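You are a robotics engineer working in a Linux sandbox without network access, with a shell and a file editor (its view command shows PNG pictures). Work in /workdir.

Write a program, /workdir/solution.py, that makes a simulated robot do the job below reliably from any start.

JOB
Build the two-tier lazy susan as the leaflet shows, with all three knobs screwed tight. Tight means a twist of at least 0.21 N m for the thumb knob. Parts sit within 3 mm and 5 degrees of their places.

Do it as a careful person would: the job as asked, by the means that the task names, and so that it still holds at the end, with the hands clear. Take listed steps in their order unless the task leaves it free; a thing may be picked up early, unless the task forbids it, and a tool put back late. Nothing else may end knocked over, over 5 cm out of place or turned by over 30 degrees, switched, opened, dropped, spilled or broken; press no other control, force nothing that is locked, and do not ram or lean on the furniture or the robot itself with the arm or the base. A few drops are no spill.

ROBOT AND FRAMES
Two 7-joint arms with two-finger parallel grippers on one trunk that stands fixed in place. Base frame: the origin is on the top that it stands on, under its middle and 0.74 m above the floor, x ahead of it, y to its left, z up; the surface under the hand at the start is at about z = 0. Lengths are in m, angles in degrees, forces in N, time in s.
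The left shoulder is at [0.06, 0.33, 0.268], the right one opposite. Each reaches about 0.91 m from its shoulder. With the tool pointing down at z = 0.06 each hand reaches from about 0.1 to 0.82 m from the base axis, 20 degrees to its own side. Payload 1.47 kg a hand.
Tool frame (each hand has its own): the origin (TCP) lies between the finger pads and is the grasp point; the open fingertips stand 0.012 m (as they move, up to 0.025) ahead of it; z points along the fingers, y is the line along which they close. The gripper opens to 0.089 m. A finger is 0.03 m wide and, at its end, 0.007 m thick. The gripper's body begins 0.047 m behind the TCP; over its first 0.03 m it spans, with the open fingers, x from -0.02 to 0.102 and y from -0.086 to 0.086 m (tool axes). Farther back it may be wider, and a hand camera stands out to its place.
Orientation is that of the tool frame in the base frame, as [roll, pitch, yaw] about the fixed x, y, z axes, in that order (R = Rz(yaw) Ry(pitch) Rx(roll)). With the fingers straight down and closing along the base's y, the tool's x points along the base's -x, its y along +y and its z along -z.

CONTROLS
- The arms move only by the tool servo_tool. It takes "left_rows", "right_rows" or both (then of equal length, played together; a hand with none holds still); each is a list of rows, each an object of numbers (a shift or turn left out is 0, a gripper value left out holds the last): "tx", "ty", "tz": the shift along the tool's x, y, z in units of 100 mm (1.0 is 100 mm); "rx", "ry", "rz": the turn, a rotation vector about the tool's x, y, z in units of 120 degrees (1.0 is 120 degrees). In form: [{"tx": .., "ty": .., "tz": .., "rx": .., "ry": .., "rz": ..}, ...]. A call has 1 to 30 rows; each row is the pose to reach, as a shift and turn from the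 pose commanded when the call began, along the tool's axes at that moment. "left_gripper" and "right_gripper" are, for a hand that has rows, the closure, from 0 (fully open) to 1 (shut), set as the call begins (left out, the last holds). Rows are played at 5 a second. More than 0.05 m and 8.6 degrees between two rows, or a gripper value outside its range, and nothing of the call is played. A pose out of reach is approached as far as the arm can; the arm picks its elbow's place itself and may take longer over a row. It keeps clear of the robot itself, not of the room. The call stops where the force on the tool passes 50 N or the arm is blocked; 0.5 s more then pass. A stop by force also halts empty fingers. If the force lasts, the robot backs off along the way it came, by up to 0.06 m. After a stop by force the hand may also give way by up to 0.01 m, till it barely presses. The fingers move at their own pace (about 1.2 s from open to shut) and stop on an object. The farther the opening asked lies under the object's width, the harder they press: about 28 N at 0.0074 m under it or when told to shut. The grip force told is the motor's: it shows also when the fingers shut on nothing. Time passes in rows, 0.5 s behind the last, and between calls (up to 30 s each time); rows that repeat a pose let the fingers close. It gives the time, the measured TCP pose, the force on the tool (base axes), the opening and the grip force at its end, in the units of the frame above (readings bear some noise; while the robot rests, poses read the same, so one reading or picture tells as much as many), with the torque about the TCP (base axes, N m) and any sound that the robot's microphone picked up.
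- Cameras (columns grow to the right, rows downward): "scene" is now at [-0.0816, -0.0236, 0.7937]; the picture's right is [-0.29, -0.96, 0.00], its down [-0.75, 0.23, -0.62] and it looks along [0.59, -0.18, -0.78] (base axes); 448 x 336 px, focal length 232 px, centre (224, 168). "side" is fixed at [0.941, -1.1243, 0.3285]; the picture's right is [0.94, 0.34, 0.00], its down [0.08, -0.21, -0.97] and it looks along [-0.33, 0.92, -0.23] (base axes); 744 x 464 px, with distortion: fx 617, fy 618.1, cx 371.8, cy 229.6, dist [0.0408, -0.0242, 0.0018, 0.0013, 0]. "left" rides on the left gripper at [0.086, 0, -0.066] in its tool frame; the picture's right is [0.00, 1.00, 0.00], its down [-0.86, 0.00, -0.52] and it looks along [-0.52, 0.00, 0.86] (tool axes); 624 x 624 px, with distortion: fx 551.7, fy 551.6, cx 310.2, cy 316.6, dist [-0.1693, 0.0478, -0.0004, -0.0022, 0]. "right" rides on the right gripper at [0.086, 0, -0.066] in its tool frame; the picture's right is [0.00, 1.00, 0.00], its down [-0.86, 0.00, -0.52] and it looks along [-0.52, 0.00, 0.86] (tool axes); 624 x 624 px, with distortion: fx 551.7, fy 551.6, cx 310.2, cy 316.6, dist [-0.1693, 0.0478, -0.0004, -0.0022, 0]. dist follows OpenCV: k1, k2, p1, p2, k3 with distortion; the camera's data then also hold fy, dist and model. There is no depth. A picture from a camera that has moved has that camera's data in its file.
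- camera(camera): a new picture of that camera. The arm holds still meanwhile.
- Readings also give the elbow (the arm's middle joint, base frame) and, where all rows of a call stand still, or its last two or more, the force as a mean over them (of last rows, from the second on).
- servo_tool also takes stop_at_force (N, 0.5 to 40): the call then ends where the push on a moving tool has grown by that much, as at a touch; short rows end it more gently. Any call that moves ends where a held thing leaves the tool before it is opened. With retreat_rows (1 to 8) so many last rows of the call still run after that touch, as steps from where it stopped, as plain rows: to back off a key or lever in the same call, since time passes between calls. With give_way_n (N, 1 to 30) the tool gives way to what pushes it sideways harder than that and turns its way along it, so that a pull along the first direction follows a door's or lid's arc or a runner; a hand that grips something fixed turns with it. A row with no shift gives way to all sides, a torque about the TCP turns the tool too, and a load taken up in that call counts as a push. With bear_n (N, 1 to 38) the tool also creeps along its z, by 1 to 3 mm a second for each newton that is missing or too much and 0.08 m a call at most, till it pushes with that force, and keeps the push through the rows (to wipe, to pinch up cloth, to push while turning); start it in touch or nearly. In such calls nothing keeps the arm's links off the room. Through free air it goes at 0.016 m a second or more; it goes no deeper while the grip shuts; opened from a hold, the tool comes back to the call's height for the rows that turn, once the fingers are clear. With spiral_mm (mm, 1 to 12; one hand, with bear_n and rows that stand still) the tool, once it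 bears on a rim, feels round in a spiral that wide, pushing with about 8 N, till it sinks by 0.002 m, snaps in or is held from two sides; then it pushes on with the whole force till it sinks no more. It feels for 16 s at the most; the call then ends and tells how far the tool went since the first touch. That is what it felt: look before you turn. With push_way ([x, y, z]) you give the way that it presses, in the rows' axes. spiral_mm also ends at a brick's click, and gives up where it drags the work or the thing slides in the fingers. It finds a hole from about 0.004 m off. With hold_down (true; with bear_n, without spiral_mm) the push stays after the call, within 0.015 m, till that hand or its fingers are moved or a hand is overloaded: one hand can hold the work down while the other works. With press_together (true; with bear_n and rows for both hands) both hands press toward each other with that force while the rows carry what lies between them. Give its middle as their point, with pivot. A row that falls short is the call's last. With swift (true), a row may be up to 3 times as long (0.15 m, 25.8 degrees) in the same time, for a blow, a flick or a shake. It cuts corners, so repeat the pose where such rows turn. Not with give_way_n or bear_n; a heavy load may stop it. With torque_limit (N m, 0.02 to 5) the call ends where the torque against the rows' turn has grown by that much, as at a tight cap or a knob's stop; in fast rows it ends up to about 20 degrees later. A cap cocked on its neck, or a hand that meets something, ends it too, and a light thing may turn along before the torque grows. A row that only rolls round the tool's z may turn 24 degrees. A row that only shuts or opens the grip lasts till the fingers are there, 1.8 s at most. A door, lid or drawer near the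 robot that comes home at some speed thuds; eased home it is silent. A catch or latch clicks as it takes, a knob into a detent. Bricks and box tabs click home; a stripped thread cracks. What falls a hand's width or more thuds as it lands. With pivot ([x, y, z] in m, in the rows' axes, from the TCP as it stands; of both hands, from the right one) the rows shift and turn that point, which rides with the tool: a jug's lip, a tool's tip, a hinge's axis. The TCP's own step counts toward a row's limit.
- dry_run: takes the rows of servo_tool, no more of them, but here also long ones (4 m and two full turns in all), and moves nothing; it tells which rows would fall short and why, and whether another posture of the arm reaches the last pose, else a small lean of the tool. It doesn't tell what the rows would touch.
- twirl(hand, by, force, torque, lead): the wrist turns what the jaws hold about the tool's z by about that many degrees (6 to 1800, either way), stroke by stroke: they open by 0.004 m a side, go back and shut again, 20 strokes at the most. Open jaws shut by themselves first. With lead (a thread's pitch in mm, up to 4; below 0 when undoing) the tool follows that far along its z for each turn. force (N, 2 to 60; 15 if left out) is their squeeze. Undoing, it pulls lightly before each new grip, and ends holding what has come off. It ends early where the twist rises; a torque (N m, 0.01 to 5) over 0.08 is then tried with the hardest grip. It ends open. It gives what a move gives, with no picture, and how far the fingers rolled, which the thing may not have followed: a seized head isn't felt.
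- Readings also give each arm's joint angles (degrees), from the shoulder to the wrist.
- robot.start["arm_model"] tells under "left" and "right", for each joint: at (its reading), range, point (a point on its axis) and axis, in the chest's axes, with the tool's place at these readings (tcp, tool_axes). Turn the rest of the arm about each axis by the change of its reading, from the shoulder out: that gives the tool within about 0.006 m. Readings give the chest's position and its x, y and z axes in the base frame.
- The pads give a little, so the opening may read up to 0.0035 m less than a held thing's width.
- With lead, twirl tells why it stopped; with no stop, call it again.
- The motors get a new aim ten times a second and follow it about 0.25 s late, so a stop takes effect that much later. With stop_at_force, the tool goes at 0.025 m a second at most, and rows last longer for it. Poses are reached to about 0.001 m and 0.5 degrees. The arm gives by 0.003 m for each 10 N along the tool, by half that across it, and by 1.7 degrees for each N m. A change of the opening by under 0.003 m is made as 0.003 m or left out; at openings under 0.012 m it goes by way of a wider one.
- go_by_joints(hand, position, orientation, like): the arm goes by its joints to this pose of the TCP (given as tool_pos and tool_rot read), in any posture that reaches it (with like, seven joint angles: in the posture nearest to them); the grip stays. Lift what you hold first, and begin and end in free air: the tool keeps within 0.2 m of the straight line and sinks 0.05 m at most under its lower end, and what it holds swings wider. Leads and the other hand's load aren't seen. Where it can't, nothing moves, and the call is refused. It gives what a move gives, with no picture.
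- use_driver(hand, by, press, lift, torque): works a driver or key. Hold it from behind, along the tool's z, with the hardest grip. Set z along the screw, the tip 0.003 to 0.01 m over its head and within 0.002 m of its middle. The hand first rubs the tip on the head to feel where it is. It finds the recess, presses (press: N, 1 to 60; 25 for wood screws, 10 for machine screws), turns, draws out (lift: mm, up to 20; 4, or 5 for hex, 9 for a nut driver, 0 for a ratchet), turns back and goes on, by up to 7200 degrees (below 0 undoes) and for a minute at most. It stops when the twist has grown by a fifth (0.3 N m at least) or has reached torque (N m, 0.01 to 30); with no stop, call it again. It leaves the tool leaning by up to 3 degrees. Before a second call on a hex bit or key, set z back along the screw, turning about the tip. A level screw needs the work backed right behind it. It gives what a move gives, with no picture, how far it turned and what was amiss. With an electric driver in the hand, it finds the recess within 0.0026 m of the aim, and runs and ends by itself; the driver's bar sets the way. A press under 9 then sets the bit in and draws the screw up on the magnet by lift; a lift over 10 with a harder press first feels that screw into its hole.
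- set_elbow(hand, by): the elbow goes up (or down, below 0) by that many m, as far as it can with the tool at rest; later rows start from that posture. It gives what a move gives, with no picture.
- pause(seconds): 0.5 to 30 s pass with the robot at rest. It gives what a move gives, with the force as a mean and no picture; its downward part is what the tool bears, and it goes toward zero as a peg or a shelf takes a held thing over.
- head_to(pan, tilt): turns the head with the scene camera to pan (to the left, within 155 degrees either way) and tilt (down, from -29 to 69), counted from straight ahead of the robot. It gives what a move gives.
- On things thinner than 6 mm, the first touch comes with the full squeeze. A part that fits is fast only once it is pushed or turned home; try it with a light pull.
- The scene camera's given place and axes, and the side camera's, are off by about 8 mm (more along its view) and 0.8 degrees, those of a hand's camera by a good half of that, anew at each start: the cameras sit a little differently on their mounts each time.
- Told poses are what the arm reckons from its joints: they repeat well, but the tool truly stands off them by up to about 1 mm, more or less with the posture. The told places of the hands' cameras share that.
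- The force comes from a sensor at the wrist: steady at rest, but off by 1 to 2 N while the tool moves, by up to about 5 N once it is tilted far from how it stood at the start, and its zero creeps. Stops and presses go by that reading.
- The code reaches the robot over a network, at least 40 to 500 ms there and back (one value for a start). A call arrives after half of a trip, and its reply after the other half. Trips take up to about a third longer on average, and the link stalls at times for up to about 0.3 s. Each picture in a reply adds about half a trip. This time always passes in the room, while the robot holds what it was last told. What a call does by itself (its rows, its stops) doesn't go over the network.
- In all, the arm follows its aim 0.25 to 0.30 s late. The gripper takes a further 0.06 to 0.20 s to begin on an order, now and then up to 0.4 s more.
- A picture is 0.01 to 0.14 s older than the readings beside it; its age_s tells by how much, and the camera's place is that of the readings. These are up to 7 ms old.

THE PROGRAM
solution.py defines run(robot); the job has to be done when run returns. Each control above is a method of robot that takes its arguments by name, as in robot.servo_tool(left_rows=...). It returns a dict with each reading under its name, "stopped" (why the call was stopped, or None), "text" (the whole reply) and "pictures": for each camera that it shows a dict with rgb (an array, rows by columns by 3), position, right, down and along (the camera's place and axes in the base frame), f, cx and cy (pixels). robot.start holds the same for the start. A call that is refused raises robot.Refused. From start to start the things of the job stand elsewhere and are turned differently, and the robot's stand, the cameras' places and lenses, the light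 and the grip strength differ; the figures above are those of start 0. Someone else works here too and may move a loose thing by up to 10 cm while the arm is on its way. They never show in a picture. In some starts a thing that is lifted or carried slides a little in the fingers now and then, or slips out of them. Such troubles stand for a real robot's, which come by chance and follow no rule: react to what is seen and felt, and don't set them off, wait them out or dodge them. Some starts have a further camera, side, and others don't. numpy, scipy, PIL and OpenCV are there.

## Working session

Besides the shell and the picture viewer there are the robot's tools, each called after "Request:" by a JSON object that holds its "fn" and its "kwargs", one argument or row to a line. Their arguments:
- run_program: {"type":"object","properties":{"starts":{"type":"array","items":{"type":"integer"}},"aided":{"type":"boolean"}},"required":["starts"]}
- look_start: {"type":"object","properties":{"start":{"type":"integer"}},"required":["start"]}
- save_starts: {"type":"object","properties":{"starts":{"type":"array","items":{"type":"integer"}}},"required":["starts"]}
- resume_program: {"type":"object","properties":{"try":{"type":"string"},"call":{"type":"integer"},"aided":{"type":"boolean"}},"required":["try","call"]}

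Start 0 reads:
time: 0.0
left_tool_pos: [0.379, 0.0978, 0.3126]
left_tool_rot: [180.0, 0.0, 179.9]
left_wrist_force: [0.0, 0.2, 0.0]
left_wrist_torque: [-0.02, 0.0, 0.0]
left_finger_gap: 0.0888
left_grasp_force: 0.1
left_joint angles: [52.6, -17.1, -14.3, 119.9, -4.3, 76.7, -140.1]
left_elbow: [0.048, 0.3681, 0.563]
right_tool_pos: [0.3523, -0.3004, 0.3365]
right_tool_rot: [-180.0, 0.0, 179.9]
right_wrist_force: [0.1, -0.1, 0.1]
right_wrist_torque: [0.01, 0.01, 0.0]
right_finger_gap: 0.0888
right_grasp_force: 0.1
right_joint angles: [70.9, -53.8, -38.5, 128.7, -30.5, 97.2, -138.3]
right_elbow: [0.021, -0.541, 0.4739]
chest position: [0.0, -0.0, 0.268]
chest axes: [[1.0, -0.0002, 0.0], [0.0002, 1.0, 0.0], [0.0, 0.0, 1.0]]
head pan, tilt: [-16.7, 51.7]
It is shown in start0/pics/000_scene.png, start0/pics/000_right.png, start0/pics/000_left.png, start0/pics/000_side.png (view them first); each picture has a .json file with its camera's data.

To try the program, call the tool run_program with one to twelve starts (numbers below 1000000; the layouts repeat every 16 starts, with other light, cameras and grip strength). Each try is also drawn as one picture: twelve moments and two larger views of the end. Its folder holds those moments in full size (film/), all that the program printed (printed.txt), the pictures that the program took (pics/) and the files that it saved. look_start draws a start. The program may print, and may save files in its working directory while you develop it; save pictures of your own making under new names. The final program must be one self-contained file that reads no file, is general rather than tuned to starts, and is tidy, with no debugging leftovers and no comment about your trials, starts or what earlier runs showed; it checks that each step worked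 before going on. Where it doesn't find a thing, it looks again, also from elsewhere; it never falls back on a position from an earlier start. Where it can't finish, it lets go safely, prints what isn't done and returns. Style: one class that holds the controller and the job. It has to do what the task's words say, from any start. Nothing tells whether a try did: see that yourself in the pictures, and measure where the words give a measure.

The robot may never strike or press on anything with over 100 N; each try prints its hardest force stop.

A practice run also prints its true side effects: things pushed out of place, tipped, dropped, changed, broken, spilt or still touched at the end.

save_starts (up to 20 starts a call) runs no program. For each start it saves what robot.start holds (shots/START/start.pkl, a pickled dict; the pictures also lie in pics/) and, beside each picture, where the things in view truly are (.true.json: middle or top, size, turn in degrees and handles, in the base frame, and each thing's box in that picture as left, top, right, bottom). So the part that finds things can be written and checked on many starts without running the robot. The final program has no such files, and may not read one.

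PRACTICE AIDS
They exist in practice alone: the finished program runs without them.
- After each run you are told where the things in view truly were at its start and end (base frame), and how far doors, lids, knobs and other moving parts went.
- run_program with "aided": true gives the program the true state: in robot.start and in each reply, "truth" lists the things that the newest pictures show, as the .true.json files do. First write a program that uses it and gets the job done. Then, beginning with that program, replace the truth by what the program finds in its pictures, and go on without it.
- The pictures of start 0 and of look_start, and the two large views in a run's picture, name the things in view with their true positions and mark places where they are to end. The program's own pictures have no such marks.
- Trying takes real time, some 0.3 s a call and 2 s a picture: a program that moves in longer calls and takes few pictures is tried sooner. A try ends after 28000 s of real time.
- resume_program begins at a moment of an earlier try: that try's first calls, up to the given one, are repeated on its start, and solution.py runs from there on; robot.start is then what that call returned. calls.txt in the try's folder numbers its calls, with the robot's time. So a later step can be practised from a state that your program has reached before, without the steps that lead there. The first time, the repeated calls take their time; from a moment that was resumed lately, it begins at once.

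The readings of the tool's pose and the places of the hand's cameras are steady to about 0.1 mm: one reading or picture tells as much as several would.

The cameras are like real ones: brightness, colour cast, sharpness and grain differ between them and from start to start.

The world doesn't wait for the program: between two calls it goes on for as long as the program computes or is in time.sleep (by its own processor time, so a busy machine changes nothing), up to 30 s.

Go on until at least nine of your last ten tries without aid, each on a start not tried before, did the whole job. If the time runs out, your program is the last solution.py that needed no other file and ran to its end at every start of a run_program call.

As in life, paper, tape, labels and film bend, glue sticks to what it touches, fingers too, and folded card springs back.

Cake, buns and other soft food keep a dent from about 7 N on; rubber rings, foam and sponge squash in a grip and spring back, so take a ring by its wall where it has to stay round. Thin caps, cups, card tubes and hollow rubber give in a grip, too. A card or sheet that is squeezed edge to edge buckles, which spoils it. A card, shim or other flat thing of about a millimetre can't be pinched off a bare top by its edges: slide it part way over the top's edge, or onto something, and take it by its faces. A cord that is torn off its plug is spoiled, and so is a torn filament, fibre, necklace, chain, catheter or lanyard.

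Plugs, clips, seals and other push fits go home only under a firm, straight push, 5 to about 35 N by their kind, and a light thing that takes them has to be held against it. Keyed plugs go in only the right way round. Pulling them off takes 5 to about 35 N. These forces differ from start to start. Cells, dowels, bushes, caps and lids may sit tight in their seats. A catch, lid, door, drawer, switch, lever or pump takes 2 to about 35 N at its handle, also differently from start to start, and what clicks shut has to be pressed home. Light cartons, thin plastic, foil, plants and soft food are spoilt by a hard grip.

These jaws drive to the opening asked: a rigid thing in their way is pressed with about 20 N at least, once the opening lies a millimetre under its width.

```bash
cd /workdir; ls -laR . | head -50; cat start0/pics/*.json
```

```text
.:
total 16
drwxr-xr-x  4 agent agent 4096 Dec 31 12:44 .
drwxr-xr-x 22 root  root  4096 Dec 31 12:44 ..
drwxr-xr-x  2 agent agent 4096 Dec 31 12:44 pics
drwxr-xr-x  3 agent agent 4096 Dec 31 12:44 start0

./pics:
total 8
drwxr-xr-x 2 agent agent 4096 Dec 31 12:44 .
drwxr-xr-x 4 agent agent 4096 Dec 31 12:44 ..

./start0:
total 12
drwxr-xr-x 3 agent agent 4096 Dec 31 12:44 .
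drwxr-xr-x 4 agent agent 4096 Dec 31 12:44 ..
drwxr-xr-x 2 agent agent 4096 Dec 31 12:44 pics

./start0/pics:
total 1680
drwxr-xr-x 2 agent agent   4096 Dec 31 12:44 .
drwxr-xr-x 3 agent agent   4096 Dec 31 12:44 ..
-rw-r--r-- 1 agent agent    276 Jan  1  1970 000_left.json
-rw-r--r-- 1 agent agent 438135 Jan  1  1970 000_left.png
-rw-r--r-- 1 agent agent    277 Jan  1  1970 000_right.json
-rw-r--r-- 1 agent agent 506579 Jan  1  1970 000_right.png
-rw-r--r-- 1 agent agent    201 Jan  1  1970 000_scene.json
-rw-r--r-- 1 agent agent 273360 Jan  1  1970 000_scene.png
-rw-r--r-- 1 agent agent    274 Jan  1  1970 000_side.json
-rw-r--r-- 1 agent agent 473124 Jan  1  1970 000_side.png
{"position": [0.2919, 0.0982, 0.3794], "right": [0.0002, 1.0, -0.0014], "down": [0.8561, 0.0006, 0.5169], "along": [0.5169, -0.0013, -0.8561], "f": 551.7, "cx": 310.2, "cy": 316.6, "fy": 551.6, "dist": [-0.1693, 0.0478, -0.0004, -0.0022, 0], "model": "radial", "age_s": 0.043}{"position": [0.2664, -0.3003, 0.4036], "right": [0.0006, 1.0, -0.0015], "down": [0.8558, 0.0003, 0.5174], "along": [0.5174, -0.0016, -0.8558], "f": 551.7, "cx": 310.2, "cy": 316.6, "fy": 551.6, "dist": [-0.1693, 0.0478, -0.0004, -0.0022, 0], "model": "radial", "age_s": 0.025}{"position": [-0.0816, -0.0236, 0.7937], "right": [-0.2879, -0.9577, 0.0], "down": [-0.7516, 0.2259, -0.6198], "along": [0.5935, -0.1784, -0.7848], "f": 231.6, "cx": 224.0, "cy": 168.0, "age_s": 0.032}{"position": [0.941, -1.1243, 0.3285], "right": [0.9416, 0.3368, 0.0], "down": [0.076, -0.2126, -0.9742], "along": [-0.3281, 0.9173, -0.2257], "f": 617.0, "cx": 371.8, "cy": 229.6, "fy": 618.1, "dist": [0.0408, -0.0242, 0.0018, 0.0013, 0], "model": "radial", "age_s": 0.098}
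```

View /workdir/start0/pics/000_scene.png

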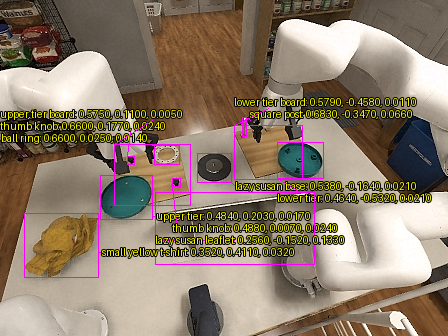

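View /workdir/start0/pics/000_right.png

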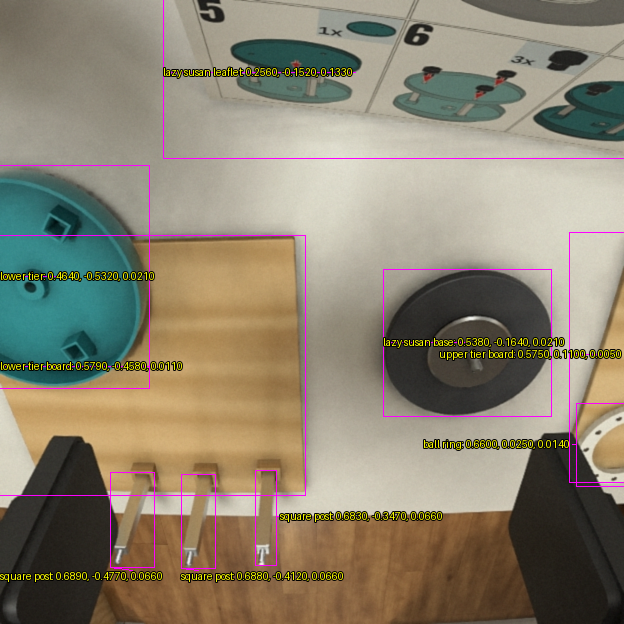

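View /workdir/start0/pics/000_left.png

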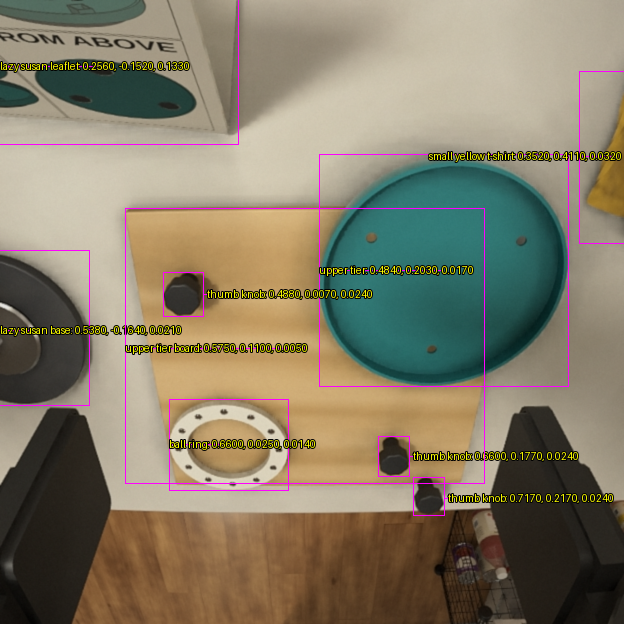

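View /workdir/start0/pics/000_side.png

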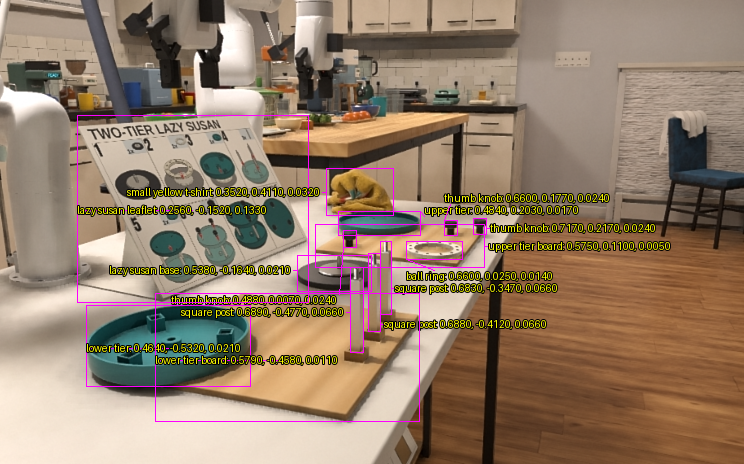

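Request:
{"fn": "save_starts", "kwargs": {
  "starts": [0,1,2,3,4,5,6,7,8,9,10,11,12,13,14,15,16,17,18,19]
}}

```text
shots/0: start.pkl, pics/000_scene.true.json, pics/000_right.true.json, pics/000_left.true.json, pics/000_side.true.json
shots/1: start.pkl, pics/000_scene.true.json, pics/000_right.true.json, pics/000_left.true.json, pics/000_side.true.json
shots/2: start.pkl, pics/000_scene.true.json, pics/000_right.true.json, pics/000_left.true.json, pics/000_side.true.json
shots/3: start.pkl, pics/000_scene.true.json, pics/000_right.true.json, pics/000_left.true.json, pics/000_side.true.json
shots/4: start.pkl, pics/000_scene.true.json, pics/000_right.true.json, pics/000_left.true.json, pics/000_side.true.json
shots/5: start.pkl, pics/000_scene.true.json, pics/000_right.true.json, pics/000_left.true.json, pics/000_side.true.json
shots/6: start.pkl, pics/000_scene.true.json, pics/000_right.true.json, pics/000_left.true.json, pics/000_side.true.json
shots/7: start.pkl, pics/000_scene.true.json, pics/000_right.true.json, pics/000_left.true.json, pics/000_side.true.json
shots/8: start.pkl, pics/000_scene.true.json, pics/000_right.true.json, pics/000_left.true.json, pics/000_side.true.json
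shots/9: start.pkl, pics/000_scene.true.json, pics/000_right.true.json, pics/000_left.true.json, pics/000_side.true.json
shots/10: start.pkl, pics/000_scene.true.json, pics/000_right.true.json, pics/000_left.true.json, pics/000_side.true.json
shots/11: start.pkl, pics/000_scene.true.json, pics/000_right.true.json, pics/000_left.true.json, pics/000_side.true.json
shots/12: start.pkl, pics/000_scene.true.json, pics/000_right.true.json, pics/000_left.true.json, pics/000_side.true.json
shots/13: start.pkl, pics/000_scene.true.json, pics/000_right.true.json, pics/000_left.true.json, pics/000_side.true.json
shots/14: start.pkl, pics/000_scene.true.json, pics/000_right.true.json, pics/000_left.true.json, pics/000_side.true.json
shots/15: start.pkl, pics/000_scene.true.json, pics/000_right.true.json, pics/000_left.true.json, pics/000_side.true.json
shots/16: start.pkl, pics/000_scene.true.json, pics/000_right.true.json, pics/000_left.true.json, pics/000_side.true.json
shots/17: start.pkl, pics/000_scene.true.json, pics/000_right.true.json, pics/000_left.true.json, pics/000_side.true.json
shots/18: start.pkl, pics/000_scene.true.json, pics/000_right.true.json, pics/000_left.true.json, pics/000_side.true.json
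shots/19: start.pkl, pics/000_scene.true.json, pics/000_right.true.json, pics/000_left.true.json, pics/000_side.true.json
```

Request:
{"fn": "look_start", "kwargs": {
  "start": 1
}}

```text
time: 0.0
left_tool_pos: [0.2352, 0.3132, 0.2749]
left_tool_rot: [179.9, -0.1, 179.9]
left_wrist_force: [0.0, -0.2, 0.0]
left_wrist_torque: [0.04, 0.01, 0.0]
left_finger_gap: 0.0889
left_grasp_force: 0.0
left_joint angles: [52.5, -73.9, -23.9, 152.2, -23.3, 99.6, -138.6]
left_elbow: [-0.0861, 0.556, 0.395]
right_tool_pos: [0.3896, 0.0364, 0.3409]
right_tool_rot: [-179.9, 0.1, -180.0]
right_wrist_force: [-0.1, 0.0, 0.0]
right_wrist_torque: [0.0, -0.01, 0.0]
right_finger_gap: 0.0889
right_grasp_force: 0.0
right_joint angles: [53.2, 2.9, -5.3, 95.1, 0.1, 82.1, -132.1]
right_elbow: [0.104, -0.2788, 0.5579]
chest position: [0.0001, -0.0001, 0.268]
chest axes: [[1.0, -0.0002, 0.0], [0.0002, 1.0, 0.0], [0.0, 0.0, 1.0]]
head pan, tilt: [22.6, 50.9]
pictures: runs/002_start1/pics/000_scene.png, runs/002_start1/pics/000_right.png, runs/002_start1/pics/000_left.png, runs/002_start1/pics/000_side.png
```

```bash
cd /workdir; nproc; free -g; python3 -V; python3 -c "import cv2, scipy, numpy; print(cv2.__version__, scipy.__version__, numpy.__version__)"; pip list 2>/dev/null | head -60; ls shots/0 shots/0/pics; cat shots/0/pics/000_side.true.json; python3 -c "
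import pickle
d=pickle.load(open('shots/0/start.pkl','rb'))
for k,v in d.items():
    if k!='pictures': print(k,':',v)
    else: print({c:{kk:(vv.shape if kk=='rgb' else vv) for kk,vv in p.items()} for c,p in v.items()})
"
```

```text
2
               total        used        free      shared  buff/cache   available
Mem:               3           0           3           0           0           3
Swap:              0           0           0
Python 3.13.15
4.12.0 1.16.1 2.3.5
shots/0:
pics
start.pkl

shots/0/pics:
000_left.json
000_left.png
000_left.true.json
000_right.json
000_right.png
000_right.true.json
000_scene.json
000_scene.png
000_scene.true.json
000_side.json
000_side.png
000_side.true.json
{"time_s": 0.0, "things": [{"name": "lazy susan base", "centre": [0.538, -0.164, 0.021], "size": [0.15, 0.15, 0.041], "yaw": 109.0, "tilt": 0, "foot_top_z": [0.0, 0.041], "box": [297, 255, 371, 291]}, {"name": "ball ring", "centre": [0.66, 0.025, 0.014], "size": [0.11, 0.11, 0.01], "yaw": 90.0, "tilt": 0, "foot_top_z": [0.009, 0.019], "box": [406, 241, 462, 259]}, {"name": "lower tier", "centre": [0.464, -0.532, 0.021], "size": [0.19, 0.19, 0.024], "yaw": -66.0, "tilt": 0, "foot_top_z": [0.009, 0.033], "box": [86, 305, 250, 386]}, {"name": "square post", "centre": [0.683, -0.347, 0.066], "size": [0.012, 0.012, 0.114], "yaw": 91.0, "tilt": 0, "foot_top_z": [0.009, 0.123], "box": [380, 241, 391, 314]}, {"name": "square post", "centre": [0.688, -0.412, 0.066], "size": [0.012, 0.012, 0.114], "yaw": 91.0, "tilt": 0, "foot_top_z": [0.009, 0.123], "box": [368, 253, 380, 331]}, {"name": "square post", "centre": [0.689, -0.477, 0.066], "size": [0.012, 0.012, 0.114], "yaw": 91.0, "tilt": 0, "foot_top_z": [0.009, 0.123], "box": [350, 267, 363, 352]}, {"name": "upper tier", "centre": [0.484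, 0.203, 0.017], "size": [0.19, 0.19, 0.016], "yaw": -91.0, "tilt": 0, "foot_top_z": [0.009, 0.025], "box": [338, 211, 420, 235]}, {"name": "thumb knob", "centre": [0.66, 0.177, 0.024], "size": [0.028, 0.028, 0.03], "yaw": 6.0, "tilt": 0, "foot_top_z": [0.009, 0.039], "box": [444, 220, 457, 235]}, {"name": "thumb knob", "centre": [0.717, 0.217, 0.024], "size": [0.028, 0.028, 0.03], "yaw": -18.0, "tilt": 0, "foot_top_z": [0.009, 0.039], "box": [473, 218, 486, 234]}, {"name": "thumb knob", "centre": [0.488, 0.007, 0.024], "size": [0.028, 0.028, 0.03], "yaw": 93.0, "tilt": 0, "foot_top_z": [0.009, 0.039], "box": [343, 230, 356, 247]}, {"name": "lazy susan leaflet", "centre": [0.256, -0.152, 0.133], "size": [0.42, 0.193, 0.265], "yaw": 83.0, "tilt": 0, "foot_top_z": [0.0, 0.265], "box": [77, 115, 308, 302]}, {"name": "upper tier board", "centre": [0.575, 0.11, 0.005], "size": [0.29, 0.29, 0.009], "yaw": 90.0, "tilt": 0, "foot_top_z": [0.0, 0.009], "box": [315, 224, 484, 267]}, {"name": "small yellow t-shirt", "centre": [0.352, 0.411, 0.032], "corners": [[0.453, 0.36, 0.004], [0.305, 0.528, 0.008], [0.253, 0.455, 0.002], [0.423, 0.311, 0.003]], "top_z": 0.111, "own_corners": [[0.431, 0.415, 0.001], [0.359, 0.407, 0.001], [0.303, 0.509, 0.001], [0.407, 0.334, 0.001]], "lies_open": 0.21, "neck": [0.268, 0.434, 0.005], "box": [326, 168, 393, 215]}, {"name": "lower tier board", "centre": [0.579, -0.458, 0.011], "size": [0.29, 0.29, 0.021], "yaw": 91.0, "tilt": 0, "foot_top_z": [0.0, 0.021], "box": [155, 293, 419, 421]}]}stopped : None
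text : time: 0.0
left_tool_pos: [0.379, 0.0978, 0.3126]
left_tool_rot: [180.0, 0.0, 179.9]
left_wrist_force: [0.0, 0.2, 0.0]
left_wrist_torque: [-0.02, 0.0, 0.0]
left_finger_gap: 0.0888
left_grasp_force: 0.1
left_joint angles: [52.6, -17.1, -14.3, 119.9, -4.3, 76.7, -140.1]
left_elbow: [0.048, 0.3681, 0.563]
right_tool_pos: [0.3523, -0.3004, 0.3365]
right_tool_rot: [-180.0, 0.0, 179.9]
right_wrist_force: [0.1, -0.1, 0.1]
right_wrist_torque: [0.01, 0.01, 0.0]
right_finger_gap: 0.0888
right_grasp_force: 0.1
right_joint angles: [70.9, -53.8, -38.5, 128.7, -30.5, 97.2, -138.3]
right_elbow: [0.021, -0.541, 0.4739]
chest position: [0.0, -0.0, 0.268]
chest axes: [[1.0, -0.0002, 0.0], [0.0002, 1.0, 0.0], [0.0, 0.0, 1.0]]
head pan, tilt: [-16.7, 51.7]
time : 0.0
left_tool_pos : [0.379, 0.0978, 0.3126]
left_tool_rot : [180.0, 0.0, 179.9]
left_wrist_force : [0.0, 0.2, 0.0]
left_wrist_torque : [-0.02, 0.0, 0.0]
left_finger_gap : 0.0888
left_grasp_force : 0.1
left_joint angles : [52.6, -17.1, -14.3, 119.9, -4.3, 76.7, -140.1]
left_elbow : [0.048, 0.3681, 0.563]
right_tool_pos : [0.3523, -0.3004, 0.3365]
right_tool_rot : [-180.0, 0.0, 179.9]
right_wrist_force : [0.1, -0.1, 0.1]
right_wrist_torque : [0.01, 0.01, 0.0]
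right_finger_gap : 0.0888
right_grasp_force : 0.1
right_joint angles : [70.9, -53.8, -38.5, 128.7, -30.5, 97.2, -138.3]
right_elbow : [0.021, -0.541, 0.4739]
chest position : [0.0, -0.0, 0.268]
chest axes : [[1.0, -0.0002, 0.0], [0.0002, 1.0, 0.0], [0.0, 0.0, 1.0]]
head pan, tilt : [-16.7, 51.7]
{'scene': {'position': array([-0.0816, -0.0236,  0.7937]), 'right': array([-0.2879, -0.9577,  0.    ]), 'down': array([-0.7516,  0.2259, -0.6198]), 'along': array([ 0.5935, -0.1784, -0.7848]), 'f': 231.6, 'cx': 224.0, 'cy': 168.0, 'age_s': 0.032, 'rgb': (336, 448, 3)}, 'right': {'position': array([ 0.2664, -0.3003,  0.4036]), 'right': array([ 6.0e-04,  1.0e+00, -1.5e-03]), 'down': array([8.558e-01, 3.000e-04, 5.174e-01]), 'along': array([ 0.5174, -0.0016, -0.8558]), 'f': 551.7, 'cx': 310.2, 'cy': 316.6, 'fy': 551.6, 'dist': array([-0.1693,  0.0478, -0.0004, -0.0022,  0.    ]), 'model': 'radial', 'age_s': 0.025, 'rgb': (624, 624, 3)}, 'left': {'position': array([0.2919, 0.0982, 0.3794]), 'right': array([ 2.0e-04,  1.0e+00, -1.4e-03]), 'down': array([8.561e-01, 6.000e-04, 5.169e-01]), 'along': array([ 0.5169, -0.0013, -0.8561]), 'f': 551.7, 'cx': 310.2, 'cy': 316.6, 'fy': 551.6, 'dist': array([-0.1693,  0.0478, -0.0004, -0.0022,  0.    ]), 'model': 'radial', 'age_s': 0.043, 'rgb': (624, 624, 3)}, 'side': {'position': array([ 0.941 , -1.1243,  0.3285]), 'right': array([0.9416, 0.3368, 0.    ]), 'down': array([ 0.076 , -0.2126, -0.9742]), 'along': array([-0.3281,  0.9173, -0.2257]), 'f': 617.0, 'cx': 371.8, 'cy': 229.6, 'fy': 618.1, 'dist': array([ 0.0408, -0.0242,  0.0018,  0.0013,  0.    ]), 'model': 'radial', 'age_s': 0.098, 'rgb': (464, 744, 3)}}
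arm_model : {'left': {'at': [52.64, -17.09, -14.31, 119.92, -4.28, 76.7, -140.15], 'range': [[-175.0, 175.0], [-116.0, 118.0], [-175.0, 175.0], [-3.0, 181.0], [-175.0, 175.0], [-95.0, 178.0], [-175.0, 175.0]], 'point': [[0.06, 0.33, 0.0], [0.06, 0.33, 0.0], [0.0077, 0.3984, 0.2801], [0.0476, 0.3677, 0.295], [0.3205, 0.1468, 0.2915], [0.3205, 0.1468, 0.2915], [0.3788, 0.098, 0.1946]], 'axis': [[0.0, 0.0, -1.0], [0.7948, 0.6069, 0.0], [0.1784, -0.2336, -0.9558], [0.6268, 0.7758, -0.0726], [-0.7464, 0.6246, 0.2298], [0.6417, 0.7669, -0.0001], [-0.0001, 0.0002, 1.0]], 'slides': [False, False, False, False, False, False, False], 'tcp': [0.3789, 0.098, 0.0448], 'tool_axes': [[-1.0, 0.0012, -0.0001], [0.0012, 1.0, -0.0002], [0.0001, -0.0002, -1.0]]}, 'right': {'at': [70.91, -53.85, -38.49, 128.65, -30.46, 97.18, -138.34], 'range': [[-175.0, 175.0], [-116.0, 118.0], [-175.0, 175.0], [-3.0, 181.0], [-175.0, 175.0], [-95.0, 178.0], [-175.0, 175.0]], 'point': [[0.06, -0.33, 0.0], [0.06, -0.33, 0.0], [-0.0174, -0.5536, 0.1729], [0.0214, -0.5413, 0.2061], [0.2954, -0.3507, 0.3152], [0.2954, -0.3507, 0.3152], [0.3523, -0.3003, 0.2182]], 'axis': [[0.0, 0.0, 1.0], [-0.945, 0.327, 0.0], [-0.264, -0.7631, 0.5899], [-0.6196, 0.6029, 0.5025], [0.7422, 0.6585, 0.1251], [-0.6636, 0.7481, -0.0005], [0.0005, -0.0003, -1.0]], 'slides': [False, False, False, False, False, False, False], 'tcp': [0.3524, -0.3004, 0.0684], 'tool_axes': [[-1.0, 0.0015, -0.0005], [0.0015, 1.0, -0.0003], [0.0005, -0.0003, -1.0]]}}
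```

```bash
cd /workdir; mkdir -p v; cat > mont.py <<'E'
import sys
from PIL import Image, ImageDraw
def mont(files,out,cols,scale=1.0,labels=None):
    ims=[Image.open(f).convert('RGB') if isinstance(f,str) else Image.fromarray(f) for f in files]
    ims=[i.resize((int(i.width*scale),int(i.height*scale)),Image.LANCZOS) for i in ims]
    w=max(i.width for i in ims);h=max(i.height for i in ims)
    M=Image.new('RGB',(w*cols,h*((len(ims)+cols-1)//cols)))
    d=ImageDraw.Draw(M)
    for k,i in enumerate(ims):
        M.paste(i,((k%cols)*w,(k//cols)*h))
        t=labels[k] if labels else (files[k][-32:] if isinstance(files[k],str) else str(k))
        d.text(((k%cols)*w+2,(k//cols)*h+2),t,fill=(255,0,0))
    M.save(out)
if __name__=='__main__':
    mont(sys.argv[4:],sys.argv[1],int(sys.argv[2]),float(sys.argv[3]))
E
python3 mont.py v/scenes.png 4 1.0 $(for i in $(seq 0 15); do echo shots/$i/pics/000_scene.png; done)
python3 mont.py v/sides.png 3 0.85 $(for i in $(seq 0 11); do echo shots/$i/pics/000_side.png; done)
```

```text
(no output)
```

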